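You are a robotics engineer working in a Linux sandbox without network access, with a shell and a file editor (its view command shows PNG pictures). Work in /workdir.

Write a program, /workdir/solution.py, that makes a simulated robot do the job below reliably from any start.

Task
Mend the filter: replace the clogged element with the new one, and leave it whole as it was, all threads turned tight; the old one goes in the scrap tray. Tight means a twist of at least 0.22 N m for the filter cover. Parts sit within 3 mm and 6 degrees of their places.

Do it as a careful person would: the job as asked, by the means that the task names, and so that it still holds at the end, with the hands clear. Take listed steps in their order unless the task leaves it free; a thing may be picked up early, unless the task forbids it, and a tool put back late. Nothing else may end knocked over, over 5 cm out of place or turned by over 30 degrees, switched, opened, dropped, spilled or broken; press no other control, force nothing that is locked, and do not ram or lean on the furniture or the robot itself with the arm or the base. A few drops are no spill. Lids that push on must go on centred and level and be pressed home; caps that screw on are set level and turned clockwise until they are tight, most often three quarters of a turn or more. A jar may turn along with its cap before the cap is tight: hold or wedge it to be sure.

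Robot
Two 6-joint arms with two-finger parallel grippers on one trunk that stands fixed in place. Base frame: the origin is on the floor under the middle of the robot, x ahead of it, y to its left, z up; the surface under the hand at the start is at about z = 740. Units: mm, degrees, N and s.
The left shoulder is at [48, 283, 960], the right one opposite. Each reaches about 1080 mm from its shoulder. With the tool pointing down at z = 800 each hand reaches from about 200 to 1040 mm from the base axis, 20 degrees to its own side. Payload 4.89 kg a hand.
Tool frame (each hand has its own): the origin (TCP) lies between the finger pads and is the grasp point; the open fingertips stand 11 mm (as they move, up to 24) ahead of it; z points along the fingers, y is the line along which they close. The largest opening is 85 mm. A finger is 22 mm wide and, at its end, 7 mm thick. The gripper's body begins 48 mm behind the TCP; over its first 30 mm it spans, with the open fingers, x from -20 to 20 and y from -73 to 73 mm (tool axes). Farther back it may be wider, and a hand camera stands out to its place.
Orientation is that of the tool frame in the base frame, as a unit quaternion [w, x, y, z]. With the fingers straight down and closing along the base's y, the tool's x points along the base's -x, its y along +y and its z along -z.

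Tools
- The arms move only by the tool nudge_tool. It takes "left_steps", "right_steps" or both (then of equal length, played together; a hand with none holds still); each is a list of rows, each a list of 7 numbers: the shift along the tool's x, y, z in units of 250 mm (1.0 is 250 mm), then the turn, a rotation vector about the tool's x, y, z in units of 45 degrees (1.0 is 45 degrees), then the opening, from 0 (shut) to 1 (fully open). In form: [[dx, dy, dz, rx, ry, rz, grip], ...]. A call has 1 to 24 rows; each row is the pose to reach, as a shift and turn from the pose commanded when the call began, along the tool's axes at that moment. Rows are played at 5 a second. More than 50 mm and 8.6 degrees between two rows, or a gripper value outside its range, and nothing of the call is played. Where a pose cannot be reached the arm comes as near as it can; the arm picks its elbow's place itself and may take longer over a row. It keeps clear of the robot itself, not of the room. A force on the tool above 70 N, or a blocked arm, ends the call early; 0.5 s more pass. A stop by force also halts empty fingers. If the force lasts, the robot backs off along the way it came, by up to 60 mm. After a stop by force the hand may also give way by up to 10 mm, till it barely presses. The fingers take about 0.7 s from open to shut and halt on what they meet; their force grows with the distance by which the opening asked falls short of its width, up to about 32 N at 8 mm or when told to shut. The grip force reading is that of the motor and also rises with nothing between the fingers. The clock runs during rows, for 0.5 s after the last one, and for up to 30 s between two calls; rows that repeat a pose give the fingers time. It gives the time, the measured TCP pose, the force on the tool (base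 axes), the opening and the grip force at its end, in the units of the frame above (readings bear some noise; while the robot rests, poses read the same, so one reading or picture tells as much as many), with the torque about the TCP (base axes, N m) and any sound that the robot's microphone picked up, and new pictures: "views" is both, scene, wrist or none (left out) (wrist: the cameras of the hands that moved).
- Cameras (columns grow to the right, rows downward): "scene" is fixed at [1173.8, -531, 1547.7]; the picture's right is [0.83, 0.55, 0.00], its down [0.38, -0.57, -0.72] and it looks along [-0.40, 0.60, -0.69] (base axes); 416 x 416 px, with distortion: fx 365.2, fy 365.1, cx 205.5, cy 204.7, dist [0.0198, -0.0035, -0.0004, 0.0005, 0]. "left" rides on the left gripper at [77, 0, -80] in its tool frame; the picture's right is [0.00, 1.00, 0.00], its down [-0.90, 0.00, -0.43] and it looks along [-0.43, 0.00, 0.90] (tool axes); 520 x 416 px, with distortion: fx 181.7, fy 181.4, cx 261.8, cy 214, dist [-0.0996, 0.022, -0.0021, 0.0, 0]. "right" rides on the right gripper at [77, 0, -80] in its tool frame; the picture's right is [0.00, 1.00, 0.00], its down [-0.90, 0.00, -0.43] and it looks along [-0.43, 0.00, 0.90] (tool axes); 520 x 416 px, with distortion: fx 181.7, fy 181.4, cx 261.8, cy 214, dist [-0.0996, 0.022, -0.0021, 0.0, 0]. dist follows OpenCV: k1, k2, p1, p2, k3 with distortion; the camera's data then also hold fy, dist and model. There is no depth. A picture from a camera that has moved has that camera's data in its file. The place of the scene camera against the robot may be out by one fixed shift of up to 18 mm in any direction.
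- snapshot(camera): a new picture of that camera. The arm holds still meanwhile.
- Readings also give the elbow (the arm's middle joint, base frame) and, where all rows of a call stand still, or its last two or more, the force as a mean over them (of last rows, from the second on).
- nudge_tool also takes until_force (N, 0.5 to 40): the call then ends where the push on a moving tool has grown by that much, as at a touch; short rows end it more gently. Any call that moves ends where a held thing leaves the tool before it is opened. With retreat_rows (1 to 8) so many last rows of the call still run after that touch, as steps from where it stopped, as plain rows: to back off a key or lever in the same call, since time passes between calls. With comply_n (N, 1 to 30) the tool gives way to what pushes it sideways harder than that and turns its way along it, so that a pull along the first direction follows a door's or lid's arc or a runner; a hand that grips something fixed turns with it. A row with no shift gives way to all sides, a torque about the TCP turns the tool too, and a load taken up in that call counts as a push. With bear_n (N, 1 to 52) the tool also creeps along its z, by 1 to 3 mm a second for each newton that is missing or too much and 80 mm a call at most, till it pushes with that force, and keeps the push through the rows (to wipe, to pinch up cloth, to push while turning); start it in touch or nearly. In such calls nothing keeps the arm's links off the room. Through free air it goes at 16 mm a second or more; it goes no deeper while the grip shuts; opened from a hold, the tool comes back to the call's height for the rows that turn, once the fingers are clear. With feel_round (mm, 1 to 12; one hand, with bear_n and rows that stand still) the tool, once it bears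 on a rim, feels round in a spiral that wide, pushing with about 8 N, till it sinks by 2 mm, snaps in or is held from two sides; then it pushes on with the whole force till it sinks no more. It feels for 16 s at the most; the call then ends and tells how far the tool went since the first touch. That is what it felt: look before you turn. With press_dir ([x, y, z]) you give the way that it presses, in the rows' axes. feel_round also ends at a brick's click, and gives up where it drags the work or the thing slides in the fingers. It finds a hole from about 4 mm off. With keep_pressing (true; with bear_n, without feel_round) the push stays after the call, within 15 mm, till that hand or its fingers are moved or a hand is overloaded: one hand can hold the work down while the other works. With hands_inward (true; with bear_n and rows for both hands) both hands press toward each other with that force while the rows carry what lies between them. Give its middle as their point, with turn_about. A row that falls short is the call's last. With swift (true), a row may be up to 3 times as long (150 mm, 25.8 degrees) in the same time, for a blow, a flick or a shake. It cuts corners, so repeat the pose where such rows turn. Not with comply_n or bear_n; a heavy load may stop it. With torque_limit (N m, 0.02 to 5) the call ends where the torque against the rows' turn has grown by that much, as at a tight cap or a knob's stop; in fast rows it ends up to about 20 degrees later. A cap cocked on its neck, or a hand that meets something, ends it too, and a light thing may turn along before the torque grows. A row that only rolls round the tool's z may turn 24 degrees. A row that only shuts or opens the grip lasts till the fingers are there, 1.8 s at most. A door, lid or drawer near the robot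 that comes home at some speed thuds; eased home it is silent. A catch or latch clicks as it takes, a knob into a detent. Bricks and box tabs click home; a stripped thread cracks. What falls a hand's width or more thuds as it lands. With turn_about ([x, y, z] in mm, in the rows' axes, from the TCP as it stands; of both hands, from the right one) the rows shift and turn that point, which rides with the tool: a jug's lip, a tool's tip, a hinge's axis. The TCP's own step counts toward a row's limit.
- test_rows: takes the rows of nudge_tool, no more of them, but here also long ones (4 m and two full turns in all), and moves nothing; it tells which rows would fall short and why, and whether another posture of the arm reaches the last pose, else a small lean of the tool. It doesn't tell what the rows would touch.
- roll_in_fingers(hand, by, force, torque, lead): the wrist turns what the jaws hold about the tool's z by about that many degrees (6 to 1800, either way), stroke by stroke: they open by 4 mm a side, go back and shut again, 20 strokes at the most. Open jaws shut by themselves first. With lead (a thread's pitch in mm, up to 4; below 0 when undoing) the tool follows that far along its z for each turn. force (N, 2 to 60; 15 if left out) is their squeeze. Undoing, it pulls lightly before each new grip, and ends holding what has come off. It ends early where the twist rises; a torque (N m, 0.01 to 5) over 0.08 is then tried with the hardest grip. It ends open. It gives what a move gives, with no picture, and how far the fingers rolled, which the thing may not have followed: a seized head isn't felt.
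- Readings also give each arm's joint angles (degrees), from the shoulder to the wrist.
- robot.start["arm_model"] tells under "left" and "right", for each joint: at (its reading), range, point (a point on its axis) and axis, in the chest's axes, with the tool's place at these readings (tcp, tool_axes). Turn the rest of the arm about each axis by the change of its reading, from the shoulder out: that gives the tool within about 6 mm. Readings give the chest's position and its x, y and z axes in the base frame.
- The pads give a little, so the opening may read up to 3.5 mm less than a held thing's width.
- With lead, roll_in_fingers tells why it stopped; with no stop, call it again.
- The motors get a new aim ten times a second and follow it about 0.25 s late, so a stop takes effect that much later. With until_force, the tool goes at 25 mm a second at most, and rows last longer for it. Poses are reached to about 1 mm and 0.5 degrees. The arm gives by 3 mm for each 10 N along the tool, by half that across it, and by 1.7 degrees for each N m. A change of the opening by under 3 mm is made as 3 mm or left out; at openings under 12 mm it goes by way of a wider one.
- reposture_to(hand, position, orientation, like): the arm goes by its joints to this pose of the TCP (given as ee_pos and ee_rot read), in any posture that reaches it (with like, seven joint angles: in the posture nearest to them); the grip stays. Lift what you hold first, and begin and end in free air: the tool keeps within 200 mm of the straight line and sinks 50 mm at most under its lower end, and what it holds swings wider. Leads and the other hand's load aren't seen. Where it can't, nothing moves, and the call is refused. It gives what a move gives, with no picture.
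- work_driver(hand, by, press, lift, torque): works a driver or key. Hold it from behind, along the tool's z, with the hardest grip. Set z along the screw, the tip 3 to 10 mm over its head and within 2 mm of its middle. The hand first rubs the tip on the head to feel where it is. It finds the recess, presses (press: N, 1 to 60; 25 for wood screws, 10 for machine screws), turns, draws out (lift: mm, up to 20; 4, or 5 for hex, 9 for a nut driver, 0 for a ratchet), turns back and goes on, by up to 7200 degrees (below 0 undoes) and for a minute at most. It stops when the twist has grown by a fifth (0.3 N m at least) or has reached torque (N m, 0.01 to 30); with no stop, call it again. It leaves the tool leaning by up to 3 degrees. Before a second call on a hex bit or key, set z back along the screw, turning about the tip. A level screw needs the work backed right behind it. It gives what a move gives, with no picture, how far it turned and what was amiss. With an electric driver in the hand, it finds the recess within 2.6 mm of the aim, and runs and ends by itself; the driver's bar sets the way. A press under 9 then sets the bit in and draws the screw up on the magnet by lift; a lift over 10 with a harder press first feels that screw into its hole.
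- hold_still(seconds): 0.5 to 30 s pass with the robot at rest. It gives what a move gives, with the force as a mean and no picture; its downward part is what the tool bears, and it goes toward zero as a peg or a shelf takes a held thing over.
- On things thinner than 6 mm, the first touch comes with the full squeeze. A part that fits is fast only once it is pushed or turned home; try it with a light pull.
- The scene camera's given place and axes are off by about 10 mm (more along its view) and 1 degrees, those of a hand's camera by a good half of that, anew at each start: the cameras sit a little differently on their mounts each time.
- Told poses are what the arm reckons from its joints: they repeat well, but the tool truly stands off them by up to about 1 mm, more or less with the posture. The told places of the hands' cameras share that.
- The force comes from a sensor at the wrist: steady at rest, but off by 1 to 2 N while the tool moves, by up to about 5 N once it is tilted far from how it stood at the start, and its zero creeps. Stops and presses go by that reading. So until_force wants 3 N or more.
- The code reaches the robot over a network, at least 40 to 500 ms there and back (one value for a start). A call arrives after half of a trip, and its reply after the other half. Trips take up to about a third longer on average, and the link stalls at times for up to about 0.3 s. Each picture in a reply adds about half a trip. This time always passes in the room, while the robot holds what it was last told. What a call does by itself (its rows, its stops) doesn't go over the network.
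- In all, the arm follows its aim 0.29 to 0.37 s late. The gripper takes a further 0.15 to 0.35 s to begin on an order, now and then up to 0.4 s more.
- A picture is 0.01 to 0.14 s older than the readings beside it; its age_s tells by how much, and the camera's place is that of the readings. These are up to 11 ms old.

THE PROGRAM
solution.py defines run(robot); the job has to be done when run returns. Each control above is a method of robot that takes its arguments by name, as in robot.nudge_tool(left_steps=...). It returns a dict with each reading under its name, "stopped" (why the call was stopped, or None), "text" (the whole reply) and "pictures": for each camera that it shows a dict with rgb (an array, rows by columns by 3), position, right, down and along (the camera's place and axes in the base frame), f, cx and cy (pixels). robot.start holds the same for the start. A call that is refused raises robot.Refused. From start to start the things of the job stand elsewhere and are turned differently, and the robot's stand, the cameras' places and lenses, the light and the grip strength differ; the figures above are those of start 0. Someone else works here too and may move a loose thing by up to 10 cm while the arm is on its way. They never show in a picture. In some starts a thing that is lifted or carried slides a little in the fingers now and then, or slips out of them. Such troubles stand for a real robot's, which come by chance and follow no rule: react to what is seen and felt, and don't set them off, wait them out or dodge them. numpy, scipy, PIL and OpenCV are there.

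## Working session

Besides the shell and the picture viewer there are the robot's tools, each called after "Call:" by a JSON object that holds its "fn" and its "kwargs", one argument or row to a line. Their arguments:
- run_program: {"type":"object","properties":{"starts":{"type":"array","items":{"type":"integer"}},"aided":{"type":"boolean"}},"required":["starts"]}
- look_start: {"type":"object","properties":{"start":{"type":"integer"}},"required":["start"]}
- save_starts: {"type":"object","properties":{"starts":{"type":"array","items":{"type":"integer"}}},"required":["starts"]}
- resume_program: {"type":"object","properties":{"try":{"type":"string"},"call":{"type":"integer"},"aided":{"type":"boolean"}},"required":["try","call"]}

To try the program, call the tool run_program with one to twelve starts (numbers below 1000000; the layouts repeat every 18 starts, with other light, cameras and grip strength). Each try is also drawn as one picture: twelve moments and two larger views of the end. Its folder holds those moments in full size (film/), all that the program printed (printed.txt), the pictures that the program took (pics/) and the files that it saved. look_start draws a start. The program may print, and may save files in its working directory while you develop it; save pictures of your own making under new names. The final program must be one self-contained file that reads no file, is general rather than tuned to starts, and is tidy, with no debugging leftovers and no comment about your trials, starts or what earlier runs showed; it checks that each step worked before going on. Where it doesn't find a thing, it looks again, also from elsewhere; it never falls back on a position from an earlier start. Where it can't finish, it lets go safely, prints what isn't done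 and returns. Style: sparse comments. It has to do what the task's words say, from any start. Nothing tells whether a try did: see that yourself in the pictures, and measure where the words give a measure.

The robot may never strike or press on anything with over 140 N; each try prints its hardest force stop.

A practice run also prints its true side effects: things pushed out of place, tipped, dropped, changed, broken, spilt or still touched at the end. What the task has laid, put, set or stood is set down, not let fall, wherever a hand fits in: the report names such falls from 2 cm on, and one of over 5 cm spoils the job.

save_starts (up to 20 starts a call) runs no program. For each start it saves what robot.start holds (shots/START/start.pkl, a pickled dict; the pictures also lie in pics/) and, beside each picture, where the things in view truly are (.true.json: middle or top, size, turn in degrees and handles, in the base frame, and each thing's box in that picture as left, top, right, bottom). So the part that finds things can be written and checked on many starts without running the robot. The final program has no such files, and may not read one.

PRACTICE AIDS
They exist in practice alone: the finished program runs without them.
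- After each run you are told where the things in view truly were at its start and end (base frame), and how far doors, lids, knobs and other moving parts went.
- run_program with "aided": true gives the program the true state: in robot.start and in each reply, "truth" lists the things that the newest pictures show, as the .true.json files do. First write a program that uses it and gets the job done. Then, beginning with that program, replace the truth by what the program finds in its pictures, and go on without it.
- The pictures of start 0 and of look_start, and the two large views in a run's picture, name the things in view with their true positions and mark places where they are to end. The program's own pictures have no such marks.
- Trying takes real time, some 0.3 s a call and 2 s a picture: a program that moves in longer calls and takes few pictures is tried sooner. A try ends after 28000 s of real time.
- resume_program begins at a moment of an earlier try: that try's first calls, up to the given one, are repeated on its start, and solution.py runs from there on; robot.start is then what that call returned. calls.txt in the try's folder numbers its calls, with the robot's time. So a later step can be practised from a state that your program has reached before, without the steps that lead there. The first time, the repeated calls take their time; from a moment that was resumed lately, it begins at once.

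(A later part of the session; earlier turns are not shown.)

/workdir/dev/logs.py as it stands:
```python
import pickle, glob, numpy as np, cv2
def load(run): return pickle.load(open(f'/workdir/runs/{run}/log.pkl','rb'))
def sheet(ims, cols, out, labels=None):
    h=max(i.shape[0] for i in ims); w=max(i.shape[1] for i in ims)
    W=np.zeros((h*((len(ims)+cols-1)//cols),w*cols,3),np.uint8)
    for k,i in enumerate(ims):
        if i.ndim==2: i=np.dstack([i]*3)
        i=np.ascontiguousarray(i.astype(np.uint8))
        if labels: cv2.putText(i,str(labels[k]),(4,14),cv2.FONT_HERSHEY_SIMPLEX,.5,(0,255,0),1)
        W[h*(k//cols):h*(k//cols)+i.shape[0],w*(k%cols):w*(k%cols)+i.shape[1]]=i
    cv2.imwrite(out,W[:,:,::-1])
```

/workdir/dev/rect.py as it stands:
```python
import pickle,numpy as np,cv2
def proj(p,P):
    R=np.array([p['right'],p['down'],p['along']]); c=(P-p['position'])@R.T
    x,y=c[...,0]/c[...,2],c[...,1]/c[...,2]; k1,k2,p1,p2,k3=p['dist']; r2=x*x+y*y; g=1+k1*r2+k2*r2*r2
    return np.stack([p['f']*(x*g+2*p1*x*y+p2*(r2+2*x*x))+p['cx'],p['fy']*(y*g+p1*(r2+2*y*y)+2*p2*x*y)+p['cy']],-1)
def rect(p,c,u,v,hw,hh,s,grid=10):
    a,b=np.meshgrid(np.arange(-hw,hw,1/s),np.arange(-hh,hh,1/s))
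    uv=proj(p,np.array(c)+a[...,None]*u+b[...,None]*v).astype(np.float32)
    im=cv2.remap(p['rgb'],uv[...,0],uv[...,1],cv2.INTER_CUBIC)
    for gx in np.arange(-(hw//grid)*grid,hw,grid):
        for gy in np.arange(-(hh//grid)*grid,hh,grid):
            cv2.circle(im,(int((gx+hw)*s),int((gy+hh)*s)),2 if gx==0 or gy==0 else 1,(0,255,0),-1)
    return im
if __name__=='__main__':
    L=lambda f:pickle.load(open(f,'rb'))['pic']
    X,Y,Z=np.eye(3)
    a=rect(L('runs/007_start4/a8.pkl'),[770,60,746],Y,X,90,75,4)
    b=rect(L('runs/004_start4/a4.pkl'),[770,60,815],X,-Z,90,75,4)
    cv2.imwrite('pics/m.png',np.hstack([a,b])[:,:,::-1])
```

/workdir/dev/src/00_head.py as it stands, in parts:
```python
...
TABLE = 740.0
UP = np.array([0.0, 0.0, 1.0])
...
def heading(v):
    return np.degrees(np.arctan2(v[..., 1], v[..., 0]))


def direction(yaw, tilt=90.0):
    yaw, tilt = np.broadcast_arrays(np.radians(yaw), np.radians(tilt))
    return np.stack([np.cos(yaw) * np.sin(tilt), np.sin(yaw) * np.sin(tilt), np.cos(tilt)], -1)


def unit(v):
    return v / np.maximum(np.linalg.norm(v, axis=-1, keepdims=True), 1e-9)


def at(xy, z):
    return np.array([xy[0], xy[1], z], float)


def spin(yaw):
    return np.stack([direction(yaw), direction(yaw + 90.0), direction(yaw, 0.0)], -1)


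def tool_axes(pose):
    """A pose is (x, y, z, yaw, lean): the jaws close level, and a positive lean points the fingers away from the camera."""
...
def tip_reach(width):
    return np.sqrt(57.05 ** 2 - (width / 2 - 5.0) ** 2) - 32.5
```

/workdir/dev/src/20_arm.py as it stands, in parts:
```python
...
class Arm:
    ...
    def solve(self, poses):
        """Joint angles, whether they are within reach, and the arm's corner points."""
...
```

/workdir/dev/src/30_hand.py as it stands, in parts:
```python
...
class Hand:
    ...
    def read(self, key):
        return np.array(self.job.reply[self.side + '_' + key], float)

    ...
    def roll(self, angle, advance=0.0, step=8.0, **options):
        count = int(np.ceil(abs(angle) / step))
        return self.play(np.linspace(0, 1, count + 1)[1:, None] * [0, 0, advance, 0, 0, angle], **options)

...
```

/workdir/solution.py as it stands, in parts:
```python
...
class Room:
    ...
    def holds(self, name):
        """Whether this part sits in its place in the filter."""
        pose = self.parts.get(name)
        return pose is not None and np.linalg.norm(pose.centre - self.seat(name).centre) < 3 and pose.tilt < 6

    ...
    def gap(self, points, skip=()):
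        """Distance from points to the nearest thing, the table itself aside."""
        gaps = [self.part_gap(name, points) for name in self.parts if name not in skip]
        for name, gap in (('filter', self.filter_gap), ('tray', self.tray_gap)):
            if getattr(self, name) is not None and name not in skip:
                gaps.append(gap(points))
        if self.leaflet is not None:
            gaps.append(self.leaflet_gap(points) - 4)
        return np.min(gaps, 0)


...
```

View /workdir/pics/m.png

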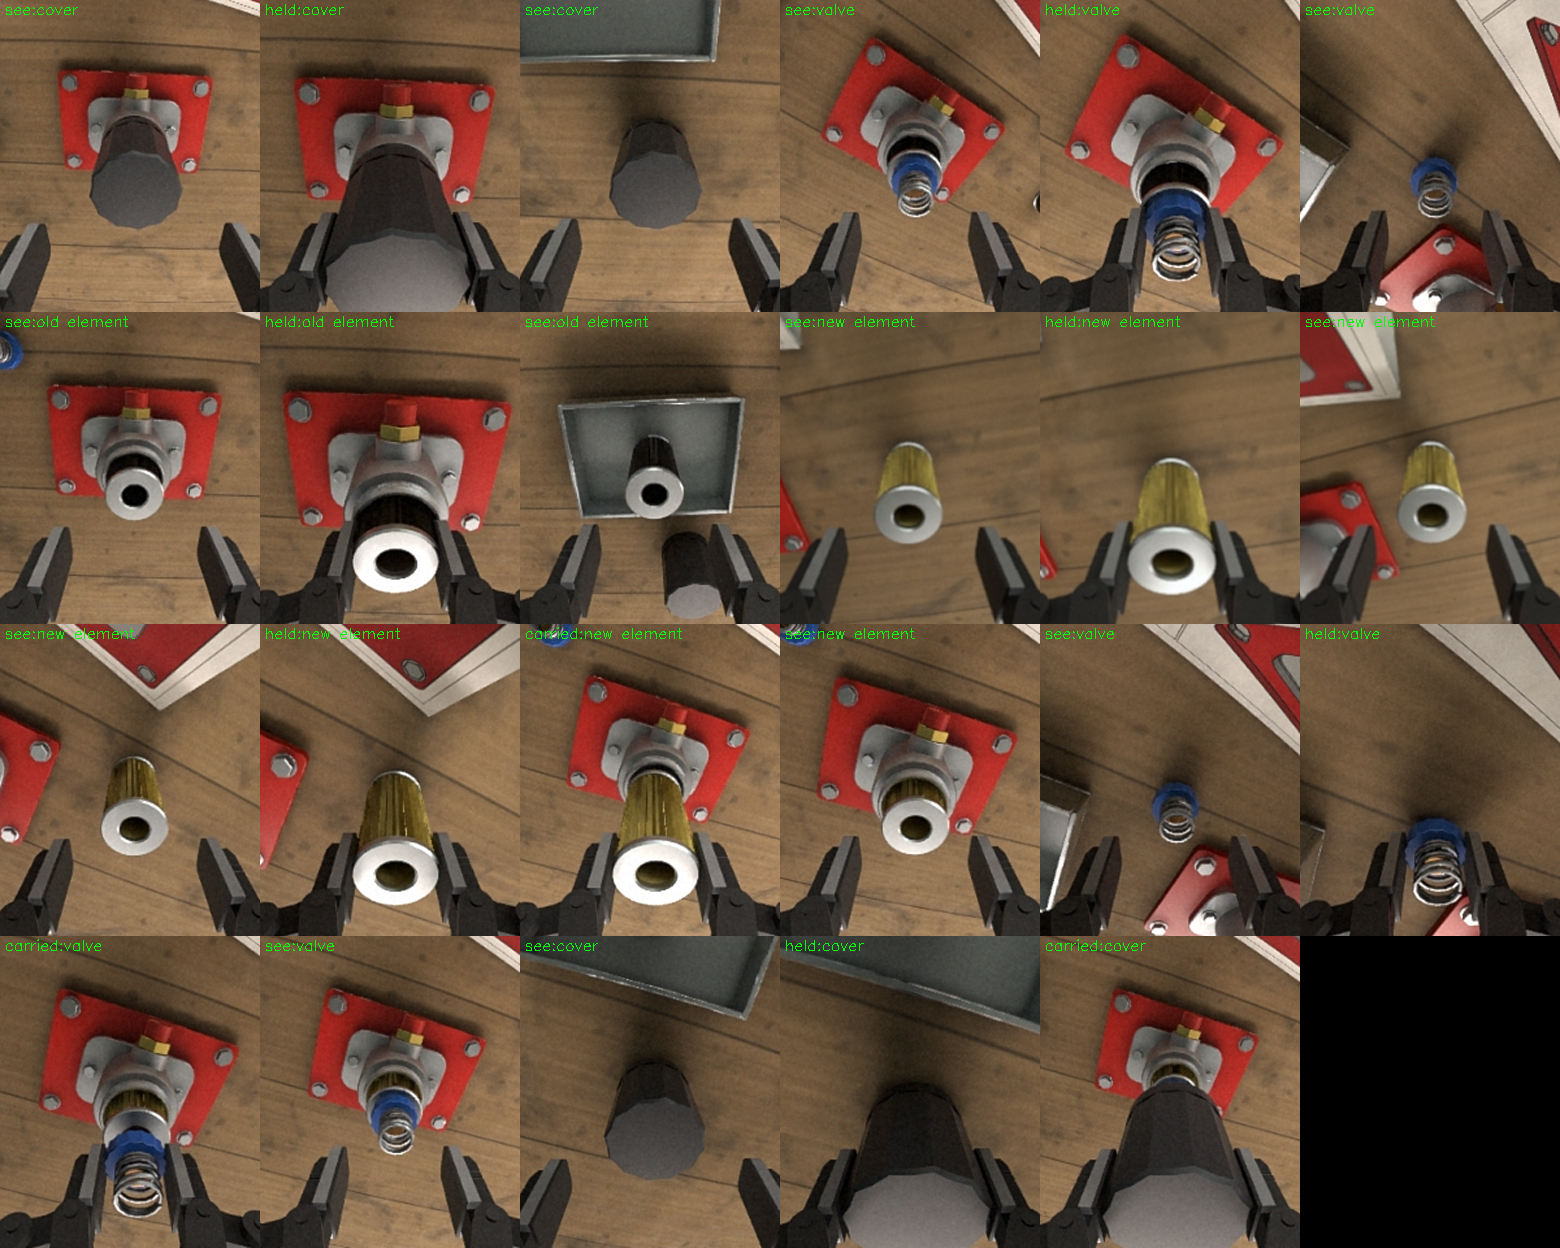

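```bash
cd /workdir && python - <<'E'
import sys; sys.path.insert(0,'/workdir/dev')
from logs import *
from rect import proj
TR={'cover': 'filter cover', 'valve': 'bypass valve', 'spring': 'hold-down spring', 'old element': 'clogged element', 'new element': 'new element'}
ims=[];lab=[]
for name,rad in (('valve',22),('spring',22),('cover',60)):
  for s in (2,5,8,11,14,16):
    L=load(f'016_start{s}')['log']
    for e in L:
        if e['tag']=='near:'+name and TR[name] in e['truth']:
            t=e['truth'][TR[name]]; c=np.array(t['centre']); p=e['pic']
            uv=proj(p,c); k=rad*p['f']/((c-p['position'])@p['along'])*1.3
            M=np.array([[k/90,0,uv[0]-k],[0,k/90,uv[1]-k]])
            ims.append(cv2.warpAffine(p['rgb'],M,(180,180),flags=cv2.INTER_CUBIC|cv2.WARP_INVERSE_MAP)); lab.append(f"{s} t{t['tilt']} k{k:.0f}")
sheet(ims,8,'/workdir/pics/m.png',lab)
E
```

```text
(no output)
```

View /workdir/pics/m.png

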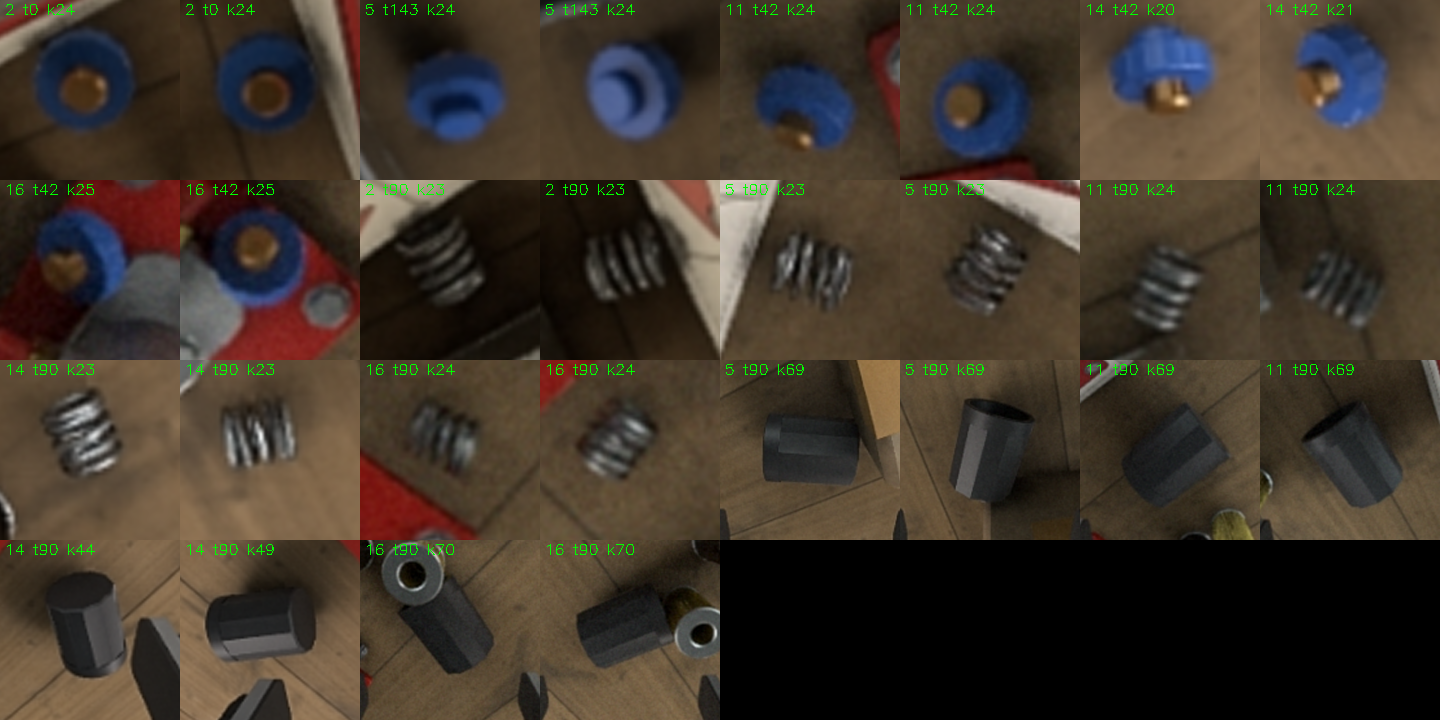

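```bash
cd /workdir && mkdir -p dev/old && cp dev/src/*.py dev/old/ && cat > dev/src/10_parts.py <<'E'


# ---------------------------------------------------------------- the things

def combined(a, b):
    return np.hypot(np.maximum(a, 0), np.maximum(b, 0)) + np.minimum(np.maximum(a, b), 0)


class Can:
    """A cylinder along z."""

    def __init__(self, radius, low, high, look, x=0.0, y=0.0):
        self.radius, self.low, self.high, self.look, self.xy = radius, low, high, look, np.array([x, y], float)
        self.corners = np.array([at(self.xy + radius * direction(a)[:2], z) for a in range(0, 360, 30)
                                 for z in np.linspace(low, high, 2 + int((high - low) / 20))])

    def gap(self, p):
        radial = np.hypot(p[..., 0] - self.xy[0], p[..., 1] - self.xy[1])
        return combined(radial - self.radius, np.maximum(self.low - p[..., 2], p[..., 2] - self.high))

    def span(self, eye, rays):
        """Where rays enter and leave it."""
        x, y = eye[..., 0] - self.xy[0], eye[..., 1] - self.xy[1]
        a, b = rays[..., 0] ** 2 + rays[..., 1] ** 2 + 1e-12, rays[..., 0] * x + rays[..., 1] * y
        root = np.sqrt(np.maximum(b * b - a * (x * x + y * y - self.radius ** 2), 0))
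        low, high = ((z - eye[..., 2]) / (rays[..., 2] + 1e-12) for z in (self.low, self.high))
        return np.maximum((-b - root) / a, np.minimum(low, high)), np.minimum((root - b) / a, np.maximum(low, high))

    def edges(self, eye):
        """Points on its outline as seen from the eye, and the way that the outline runs there."""
        turn = np.linspace(0, 360, int(np.clip(4 * self.radius, 20, 96)), endpoint=False)
        rel = eye[:2] - self.xy
        grazing = heading(rel) + np.array([-1, 1]) * np.degrees(np.arccos(min(self.radius / (np.hypot(*rel) + 1e-6), 1)))
        rises = np.arange(self.low + 2.5, self.high - 2, 2.5)
        points = [self.radius * direction(turn) + at(self.xy, z) for z in (self.low, self.high)]
        points += [self.radius * direction(a) + at(self.xy, 0) + np.outer(rises, UP) for a in grazing]
        return np.vstack(points), np.vstack([direction(turn + 90)] * 2 + [np.tile(UP, (2 * len(rises), 1))])


class Prism:
    """A convex, anticlockwise profile in y and z, drawn out along x."""

    def __init__(self, profile, low, high, look):
        self.profile, self.low, self.high, self.look = np.array(profile, float), low, high, look
        self.sides = np.roll(self.profile, -1, 0) - self.profile
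        self.corners = np.array([(x, y, z) for x in (low, high) for y, z in self.profile])
        self.normals = np.array([(0, z, -y) for y, z in unit(self.sides)] + [(-1, 0, 0), (1, 0, 0)])
        self.offsets = (self.corners @ self.normals.T).max(0)

    def gap(self, p):
        rel = p[..., None, 1:] - self.profile
        along = np.clip((rel * self.sides).sum(-1) / (self.sides ** 2).sum(-1), 0, 1)
        flat = np.linalg.norm(rel - along[..., None] * self.sides, axis=-1).min(-1)
        inside = (p @ self.normals[:-2].T < self.offsets[:-2]).all(-1)
        return combined(np.where(inside, -flat, flat), np.maximum(self.low - p[..., 0], p[..., 0] - self.high))

    def span(self, eye, rays):
        near, far = -np.inf, np.inf
        for normal, offset in zip(self.normals, self.offsets):
            slope = rays @ normal + 1e-12
            depth = (offset - eye @ normal) / slope
            near, far = np.where(slope < 0, np.maximum(near, depth), near), np.where(slope > 0, np.minimum(far, depth), far)
        return near, far

    def edges(self, eye):
        ends = self.corners.reshape(2, -1, 3)
        points, runs = [], []
        for a, b in zip(np.vstack([*ends, ends[0]]), np.vstack([*np.roll(ends, 1, 1), ends[1]])):
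            length = np.linalg.norm(b - a)
            steps = np.arange(6.0, length - 5, max(4.0, length / 50))
            points.append(a + np.outer(steps, unit(b - a)))
            runs.append(np.tile(unit(b - a), (len(steps), 1)))
        return np.vstack(points), np.vstack(runs)


def block(x, y, z, look):
    return Prism([(y[0], z[0]), (y[1], z[0]), (y[1], z[1]), (y[0], z[1])], *x, look)


class Thing:
    """Solids in a frame of their own. The first so many have sharp outlines."""

    def __init__(self, solids, sharp=None):
        self.solids, self.sharp = solids, solids[:sharp]
        self.corners = np.vstack([solid.corners for solid in solids])
        self.low, self.high = self.corners.min(0), self.corners.max(0)
        self.size = np.linalg.norm(self.corners, axis=1).max()

    def gap(self, points):
        gap = np.linalg.norm(np.maximum(np.maximum(self.low - points, points - self.high), 0), axis=-1)
        near = gap < 95
        gap[near] = np.min([solid.gap(points[near]) for solid in self.solids], 0)
        return gap

    def cast(self, eye, rays):
        """How far each ray goes, and the look of what it meets."""
        depth, look = np.full(rays.shape[:-1], np.inf), np.zeros(rays.shape[:-1], int)
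        for solid in self.solids:
            near, far = solid.span(eye, rays)
            first = (near < far) & (far > 0) & (near < depth)
            depth[first], look[first] = near[first], LOOK[solid.look]
        return depth, look


class Part(Thing):
    """A round part of the filter, with its middle at the origin."""

    def __init__(self, solids, width, grip, depth, seat, floor, mouth, rests):
        super().__init__(solids)
        self.width = width
        self.grip, self.depth = grip, depth    # the point of its axis that is held, and how far the fingertips pass it
        self.seat = seat      # heights over the table in the whole filter: of its middle,
        self.floor = floor    # of what the fingers must keep over,
        self.mouth = mouth    # and of what its foot must clear on the way in and out
        self.rests = rests    # tilts at which it lies still
        self.half, self.radius = round(self.high[2]), self.high[0]

    def height(self, tilt):
        """Of its middle over what it rests on."""
        cos, sin = np.cos(np.radians(tilt)), np.abs(np.sin(np.radians(tilt)))
        return np.max([can.radius * sin - z * cos for can in self.solids for z in (can.low, can.high)], axis=0)


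def element(pleats):
    solids = [Can(19.5, -40, -37, 'steel'), Can(18.7, -37, 37, pleats), Can(19.5, 37, 40, 'steel'), Can(8.3, -40.1, 40.1, 'hole')]
    return Part(solids, 39, 29, 11, 66, 84, 81.5, (0, 90))


PARTS = {
    'cover': Part([Can(29.5, -37, 37, 'black'), Can(26, -37.1, -36, 'hole')], 58, 14, 14, 108, 75, 138, (0, 90, 180)),
    'valve': Part([Can(7.5, -13, -5, 'blue'), Can(15.3, -5, 5, 'blue'), Can(7, 5, 13, 'brass')], 31, 0, 9, 111, 107.5, 106,
                  (0, 42, 90, 142, 180)),
    'spring': Part([Can(10.5, -11, 11, 'wire')], 21, 1, 7, 127, 118, 124, (0, 90)),
    'old element': element('sludge'),
    'new element': element('paper'),
}
TRAY, TRAY_FLOOR = np.array([75.0, 55.0, 32.0]), 4.0
THINGS = dict(
    PARTS,
    filter=Thing([block((-85, 85), (-60, 60), (0, 6), 'red')]
                 + [Can(7.5, 6, 11, 'steel', x, y) for x in (-72, 72) for y in (-47, 47)]
                 + [block((-50, 50), (-33, 33), (6, 13), 'steel'), Can(30, 13, 71, 'steel'), Can(25, 71, 81.5, 'steel'),
                    Can(21, 81, 81.6, 'any'), block((-12, 12), (25, 40), (37, 61), 'steel'),
                    block((-12, 12), (40, 48), (37, 61), 'brass'), block((-10, 10), (48, 61), (39, 59), 'red')], sharp=5),
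    tray=Thing([block((-75, 75), y, (0, 32), 'metal') for y in ((-55, -52), (52, 55))]
               + [block(x, (-55, 55), (0, 32), 'metal') for x in ((-75, -72), (72, 75))]
               + [block((-75, 75), (-55, 55), (0, TRAY_FLOOR), 'metal')], sharp=4),
    leaflet=Thing([Prism([(0, 0), (193, 0), (134, 265)], -210, 210, 'print')]),
)


class Pose:
    """Where a thing is: its origin, its z axis and the heading of its x axis. May hold many at once."""

    def __init__(self, centre, axis=UP, yaw=0.0):
        self.centre, self.axis, self.yaw = np.array(centre, float), unit(np.array(axis, float)), np.array(yaw, float)
        side = unit(np.cross(self.axis, direction(self.yaw)) + 1e-7 * direction(self.yaw + 90))
        self.frame = np.stack([np.cross(side, self.axis), side, np.broadcast_to(self.axis, side.shape)], -1)

    @property
    def tilt(self):
        return np.degrees(np.arccos(np.clip(self.axis[..., 2], -1, 1)))

    def local(self, points):
        return (points - self.centre) @ self.frame

    def world(self, points):
        return points @ self.frame.T + self.centre


class Room(dict):
    """What is known to stand on the table: poses by name."""

    def seat(self, name):
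        return Pose(self['filter'].centre + PARTS[name].seat * UP)

    def holds(self, name):
        """Whether this part sits in its place in the filter."""
        return name in self and np.linalg.norm(self[name].centre - self.seat(name).centre) < 3 and self[name].tilt < 6

    def gap(self, points, skip=()):
        """Distance from points to the nearest thing, the table itself aside."""
        gaps = [THINGS[name].gap(pose.local(points)) - 4 * (name == 'leaflet') for name, pose in self.items() if name not in skip]
        return np.min(gaps, 0)
E
python - <<'E'
s=open('/workdir/dev/src/00_head.py').read()
s=s.replace('''def spin(yaw):
    return np.stack([direction(yaw), direction(yaw + 90.0), direction(yaw, 0.0)], -1)


''','')
open('/workdir/dev/src/00_head.py','w').write(s)
E
cat > dev/src/45_view.py <<'E'


# ---------------------------------------------------------------- pictures

# How each material looks beside the table's wood: redness, blueness and log brightness, then their spreads.
LOOKS = {
    'wood': ((0.0, 0.0, -0.2), (0.07, 0.08, 0.6)),
    'red': ((1.3, 0.2, -0.3), (0.4, 0.3, 0.5)),
    'blue': ((-0.5, 1.3, 0.0), (0.25, 0.4, 0.6)),
    'brass': ((0.2, -0.3, 0.0), (0.2, 0.3, 0.6)),
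    'steel': ((-0.25, 0.4, 0.4), (0.12, 0.15, 0.6)),
    'metal': ((-0.3, 0.4, 0.0), (0.12, 0.15, 0.6)),
    'black': ((-0.25, 0.4, -0.6), (0.12, 0.15, 0.5)),
    'paper': ((-0.15, -0.4, -0.3), (0.12, 0.2, 0.6)),
    'sludge': ((0.0, 0.0, -1.8), (0.2, 0.3, 0.5)),
    'hole': ((0.0, 0.0, -1.8), (0.2, 0.3, 0.5)),
    'wire': ((-0.15, 0.25, -0.2), (0.1, 0.15, 0.6)),
    'print': ((-0.2, 0.3, 0.8), (0.1, 0.12, 0.3)),
    'any': ((0.0, 0.0, 0.0), (0.5, 0.5, 1.0)),
}
LOOK = {name: index for index, name in enumerate(LOOKS)}


def gripper_shape(width):
    tip, half = tip_reach(width), width / 2
    solids = [block((-38, 38), (-42, 42), (-150, -62), 'any')]
    for side in (1, -1):
        for profile, thick in (([(half - 0.5, tip - 42), (half + 15, tip - 42), (half + 9, tip + 1.5), (half - 0.5, tip + 1.5)], 12.5),
                               ([(5, -75), (76, -75), (76, -55), (half + 26, tip - 34), (half - 3, tip - 34)], 20)):
            solids.append(Prism((np.array(profile) * [side, 1])[::side], -thick, thick, 'any'))
    return Thing(solids)


class View:
    """A picture with its camera. The mount is the camera's shift and turn from where it is told to be."""

    def __init__(self, picture, mount, tool=None, width=85.0):
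        self.picture, self.mount, self.tool, self.gripper = picture, mount, tool, gripper_shape(width)
        self.told = np.column_stack([picture[key] for key in ('right', 'down', 'along')])
        self.focal, self.middle = np.array([picture['f'], picture.get('fy', picture['f'])]), np.array([picture['cx'], picture['cy']])
        self.dist = np.array(picture.get('dist', np.zeros(5)), float)
        rgb = np.asarray(picture['rgb'], np.float32)
        self.shape = np.array(rgb.shape[1::-1])
        self.beside_wood = rgb / self.wood_colour(rgb)
        soft = cv2.GaussianBlur(self.beside_wood, (0, 0), 0.9)
        level = soft.mean(2) + 0.08
        self.tones = np.dstack([(soft[..., 0] - soft[..., 1]) / level, (soft[..., 2] - soft[..., 1]) / level, np.log(level)])

    def wood_colour(self, rgb):
        pixels = rgb[:int(0.65 * len(rgb)):2, ::2].reshape(-1, 3) + 1
        red, blue = pixels[:, 0] / pixels[:, 1], pixels[:, 2] / pixels[:, 1]
        brown = (red > 1.08) & (red < 1.7) & (blue < 0.85) & (blue > 0.4) & (pixels[:, 1] > 25)
        pixels = pixels[brown] if brown.sum() > 500 else pixels
        return (np.median(pixels / pixels[:, 1:2], 0) * np.median(pixels[:, 1])).astype(np.float32)

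    @property
    def eye(self):
        return self.picture['position'] + self.told @ self.mount[:3]

    @property
    def axes(self):
        return self.told @ cv2.Rodrigues(np.radians(self.mount[3:]))[0]

    def pixels(self, points):
        seen = (points - self.eye) @ self.axes
        flat = np.clip(seen[..., :2] / np.maximum(seen[..., 2:], 1e-3), -3, 3)
        k1, k2, p1, p2, k3 = self.dist
        r2 = (flat * flat).sum(-1, keepdims=True)
        bent = flat * (1 + r2 * (k1 + r2 * (k2 + r2 * k3)) + 2 * (flat @ [p2, p1])[..., None]) + r2 * [p2, p1]
        return bent * self.focal + self.middle

    def rays(self, pixels):
        lens = np.array([[self.focal[0], 0, self.middle[0]], [0, self.focal[1], self.middle[1]], [0, 0, 1]])
        flat = cv2.undistortPointsIter(np.reshape(pixels, (-1, 1, 2)).astype(float), lens, self.dist, None, None, (1, 20, 0))[:, 0]
        return unit(np.column_stack([flat, np.ones(len(flat))]) @ self.axes.T)

    def inside(self, pixels, margin=0):
        return ((pixels >= margin) & (pixels <= self.shape - 1 - margin)).all(-1)

    def behind(self, room, rays):
        """Depth and look of what the rays meet among the table, the known things and the gripper."""
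        depth, look = (TABLE - self.eye[2]) / np.minimum(rays[:, 2], -1e-3), np.full(len(rays), LOOK['wood'])
        shapes = [(THINGS[name], pose) for name, pose in room.items()] + [(self.gripper, self.tool)] * (self.tool is not None)
        for thing, pose in shapes:
            near, its = thing.cast(pose.local(self.eye), rays @ pose.frame)
            depth, look = np.minimum(depth, near), np.where(near < depth, its, look)
        return depth, look


def sample(image, pixels):
    grid = np.asarray(pixels, np.float32)
    return cv2.remap(image, grid[..., 0], grid[..., 1], cv2.INTER_LINEAR, borderMode=cv2.BORDER_REPLICATE)


def outline(view, room, name, reach):
    """Seen points of a thing's outline in its own frame, their normals in the picture, and where along these an edge lies."""
    pose = room[name]
    points, runs = (np.vstack(both) for both in zip(*(solid.edges(pose.local(view.eye)) for solid in THINGS[name].sharp)))
    world = pose.world(points)
    pixels = view.pixels(world)
    normals = unit((view.pixels(pose.world(points + 0.1 * runs)) - pixels)[:, ::-1] * [1, -1])
    distance = np.linalg.norm(world - view.eye, axis=1)
    seen = view.inside(pixels, reach + 2) & (view.behind(room, unit(world - view.eye))[0] > distance - 0.6)
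    if seen.sum() < 6:
        return np.zeros((0, 3)), np.zeros((0, 2)), np.zeros(0)
    points, pixels, normals, distance = points[seen], pixels[seen], normals[seen], distance[seen]
    # An edge is of use where the model has different looks on its two sides, and the fingers are on neither.
    (near_a, look_a), (near_b, look_b) = (view.behind(room, view.rays(pixels + side * normals)) for side in (-1.5, 1.5))
    useful = (look_a != look_b) & (np.minimum(near_a, near_b) > distance - 25) & (look_a != LOOK['any']) & (look_b != LOOK['any'])
    steps = np.arange(-reach - 1, reach + 1.1, 0.25)
    lines = pixels[:, None] + steps[:, None] * normals[:, None]
    soft = cv2.GaussianBlur(view.beside_wood, (0, 0), 0.6)
    colours = np.mean([sample(soft, lines + side * normals[:, None, ::-1] * [1, -1]) for side in (-1, 0, 1)], 0)
    change = colours[:, 4:] - colours[:, :-4]
    change = np.linalg.norm(change - 0.7 * change.mean(2, keepdims=True), axis=2)
    steps = steps[2:-2]
    peaks = (change[:, 1:-1] >= change[:, :-2]) & (change[:, 1:-1] > change[:, 2:])
    best = 1 + np.argmax(peaks * change[:, 1:-1] * np.exp(-0.5 * (steps[1:-1] / (0.7 * reach)) ** 2), 1)
    a, b, c = (change[np.arange(len(best)), best + k] for k in (-1, 0, 1))
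    found = steps[best] + 0.25 * np.clip(0.5 * (a - c) / np.minimum(a - 2 * b + c, -1e-9), -1, 1)
    useful &= (b >= a) & (b >= c) & (b > 0.025)
    return points[useful], normals[useful], ((pixels * normals).sum(1) + found)[useful]


def fit_edges(views, room, names, apply, spreads, reaches=(5, 3, 2, 1.5)):
    """Find the values with which apply lays the things' outlines on the edges in the views. Gives them and the edges' misses."""
    values, spreads = np.zeros(len(spreads)), np.array(spreads, float)
    for reach in reaches:
        apply(values)
        found = [(view, name, *outline(view, room, name, reach)) for view in views for name in names]

        def misses(trial):
            apply(trial)
            return np.concatenate([(view.pixels(room[name].world(points)) * normals).sum(1) - edge
                                   for view, name, points, normals, edge in found])

        for _ in range(4):
            now = misses(values)
            slopes = np.column_stack([(misses(values + 1e-2 * step) - now) / 1e-2 for step in np.eye(len(values))])
            weighted = slopes.T / (1 + (now / (0.25 * reach)) ** 2)
            values = values - np.linalg.solve(weighted @ slopes + np.diag(4 / spreads ** 2), weighted @ now + 4 * values / spreads ** 2)
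    return values, misses(values)
E
cat > dev/vis.py <<'E'
import sys; sys.path.insert(0,'/workdir/dev')
from logs import *
np.set_printoptions(precision=2, suppress=True, linewidth=170)
import os
src=''.join(open(f'/workdir/dev/src/{f}.py').read() for f in ['00_head','10_parts','45_view']+(['47_find'] if os.path.exists('/workdir/dev/src/47_find.py') else []))
exec(compile(src,'src','exec'))
TR={'cover': 'filter cover', 'valve': 'bypass valve', 'spring': 'hold-down spring', 'old element': 'clogged element', 'new element': 'new element'}
RUNS=['012_start0','013_start1','016_start2','012_start3','013_start4','016_start5','013_start6','012_start7','016_start8','013_start9','013_start10','016_start11','013_start13','016_start14','013_start15','016_start16','013_start17']
def start_room(D):
    T={}
    for e in D['log'][::-1]:
        if e['tag'] in('over','calib'): T.update(e['truth'])
    T.update({t['name']:t for t in D['start']['truth']})
    r=Room(); r['filter']=Pose(at(T['filter cover']['centre'],TABLE),UP,90.)
    t=T['scrap tray']; r['tray']=Pose(at(t.get('centre',t.get('top')),TABLE),UP,t['yaw'])
    t=T['leaflet']; r['leaflet']=Pose(at(np.array(t['centre'])-96.5*direction(t['yaw']+90.),TABLE),UP,t['yaw'])
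    r['new element']=Pose(T['new element']['centre']); r['cover']=r.seat('cover')
    return r
def view_of(e,mounts):
    c=e['cam']
    if c=='scene': return View(e['pic'],mounts[c])
    R=Rotation.from_quat(np.roll(e['reply'][c+'_ee_rot'],-1)).as_matrix()
    tool=Pose(e['reply'][c+'_ee_pos']); tool.frame=R; tool.axis=R[:,2]
    return View(e['pic'],mounts[c],tool,e['reply'][c+'_width'])
def new_mounts(): return {c:np.zeros(6) for c in('left','right','scene')}
def draw(v,room,names,reach=2,sc=3,box=None):
    im=cv2.resize(v.picture['rgb'],None,fx=sc,fy=sc,interpolation=cv2.INTER_CUBIC)
    for n in names:
        P,N,e=outline(v,room,n,reach)
        uv=v.pixels(room[n].world(P)); f=uv+N*(e-(uv*N).sum(1))[:,None]
        for a,b in zip(uv,f):
            cv2.circle(im,tuple(((a+.5)*sc-.5).round().astype(int).tolist()),1,(0,255,0),-1)
            q=((b+.5)*sc-.5).round().astype(int); im[np.clip(q[1],0,im.shape[0]-1),np.clip(q[0],0,im.shape[1]-1)]=(255,0,255)
    if box is not None: im=im[box[1]*sc:box[3]*sc,box[0]*sc:box[2]*sc]
    return im
def calibrate(D,room,mounts,extra=None):
    views=[view_of(e,mounts) for e in D['log'] if e['tag'] in('over','calib')]
    f0=room['filter']
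    def apply(x):
        room['filter']=Pose(f0.centre+[x[0],x[1],0],UP,f0.yaw+x[2]); room['cover']=Pose(room.seat('cover').centre+x[3]*UP)
        mounts['left'][:]=x[4:10]; mounts['right'][:]=x[10:16]
    x,m=fit_edges(views,room,['filter','cover'],apply,[10,10,5,.5]+[5,5,5,.7,.7,.7]*2,(9,6,4,2.5,1.5))
    return views,x,m
E
cat > dev/t_cal.py <<'E'
from vis import *
import time
M={}
for r in RUNS:
    D=load(r); room=start_room(D); mounts=new_mounts(); t=time.time()
    views,x,m=calibrate(D,room,mounts)
    print(r,x[:4],'L',x[4:10],'R',x[10:],len(m),'%.2f'%np.median(np.abs(m)),'%.1fs'%(time.time()-t)); M[r]=mounts
    if r==RUNS[9]: sheet([draw(v,room,['filter','cover'],box=(150,70,380,300)) for v in views[3:]],2,'/workdir/pics/m.png')
pickle.dump(M,open('/workdir/dev/mounts.pkl','wb'))
E
cd dev && python t_cal.py
```

```text
012_start0 [-0.59  1.17 -0.21 -0.71] L [-0.01  4.09  4.71 -0.27  0.23  0.43] R [-1.49  6.35 -5.22  0.49  0.06 -0.24] 2786 0.46 1.0s
013_start1 [ 0.01 -0.64 -0.11 -0.59] L [ 9.4   4.98  4.62  0.05  0.64 -0.21] R [-9.26 -3.71 -2.48 -0.12  0.44  0.35] 2664 0.41 1.0s
016_start2 [-0.54 -0.04  0.13 -0.79] L [  3.57  -0.49 -12.21  -0.27   0.29  -0.32] R [ 1.15  4.29 -5.25  0.09  0.1   0.16] 2691 0.46 0.9s
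012_start3 [ 0.1   0.6  -0.13 -0.81] L [-4.6  -4.18  0.09  0.08  0.52 -0.13] R [-0.31 -3.06  3.42  0.18 -0.43 -0.41] 2850 0.41 0.9s
013_start4 [-0.26  0.39 -0.06 -0.86] L [  1.39   3.35 -12.15   0.25  -0.6    0.28] R [-4.3  -2.61 -5.32  0.25  0.55  0.2 ] 2656 0.41 0.9s
016_start5 [ 0.75 -0.41 -0.11 -0.87] L [-0.54  1.66 -2.91  0.03  0.23 -0.41] R [-3.27  2.17 -8.91  0.32  0.35  0.46] 2676 0.45 0.9s
013_start6 [-0.51 -0.33 -0.18 -0.66] L [ 1.14 -0.47  4.35  0.01  0.13  0.49] R [ -2.16  -1.33 -15.84  -0.04   0.64  -0.31] 2635 0.43 1.0s
012_start7 [ 0.67 -0.37 -0.   -0.8 ] L [ 2.54  1.26 -4.21 -0.16  0.29 -0.17] R [  2.49  -1.17 -13.66  -0.41   0.15   0.46] 2815 0.46 1.0s
016_start8 [ 0.17 -0.69  0.08 -0.84] L [ 2.05 -2.32 -1.45  0.58  0.1  -0.34] R [-3.51  4.25 -8.52  0.38 -0.13 -0.09] 2635 0.47 1.0s
013_start9 [-0.07  0.15  0.16 -0.78] L [-0.74 -4.89  3.71  0.44  0.53  0.16] R [-2.22 -5.07  0.06  0.1   0.52  0.32] 2738 0.44 1.0s
013_start10 [ 0.4  -0.41 -0.19 -0.81] L [-1.08 -0.35 -4.75  0.25  0.2   0.02] R [-1.23 -5.86 -9.34 -0.   -0.07  0.23] 2717 0.45 1.0s
016_start11 [ 0.36 -0.03  0.05 -0.77] L [-3.55 -2.79 -0.72  0.04 -0.07  0.02] R [ 1.9  -3.62 -9.39  0.1   0.15  0.21] 2747 0.46 1.0s
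013_start13 [-0.23 -0.1  -0.22 -0.88] L [ 2.43 -0.74  5.02  0.52 -0.47  0.04] R [ 0.58  4.38 -6.88 -0.11 -0.17  0.3 ] 2791 0.40 1.0s
016_start14 [ 0.65  0.16  0.21 -0.75] L [-0.02  5.18 -0.26 -0.22  0.78  0.04] R [ 4.11 -4.73  4.09 -0.26 -0.37  0.13] 2770 0.43 1.0s
013_start15 [-0.21  0.3   0.06 -0.81] L [-2.01  1.49 -0.26  0.54  0.1  -0.22] R [-3.18  3.7  -1.56 -0.12  0.23 -0.18] 2642 0.42 0.9s
016_start16 [ 0.54  0.55  0.21 -0.77] L [  3.23   7.63 -14.92   0.25   0.13   0.04] R [ 0.56 -0.32 -0.85 -0.37 -0.11  0.58] 2616 0.48 0.9s
013_start17 [ 0.49 -0.4   0.28 -0.93] L [-0.74 -2.48 -8.23 -0.08  0.65 -0.1 ] R [-0.69 -0.4  -5.69 -0.09  0.28 -0.27] 2847 0.40 1.0s
```

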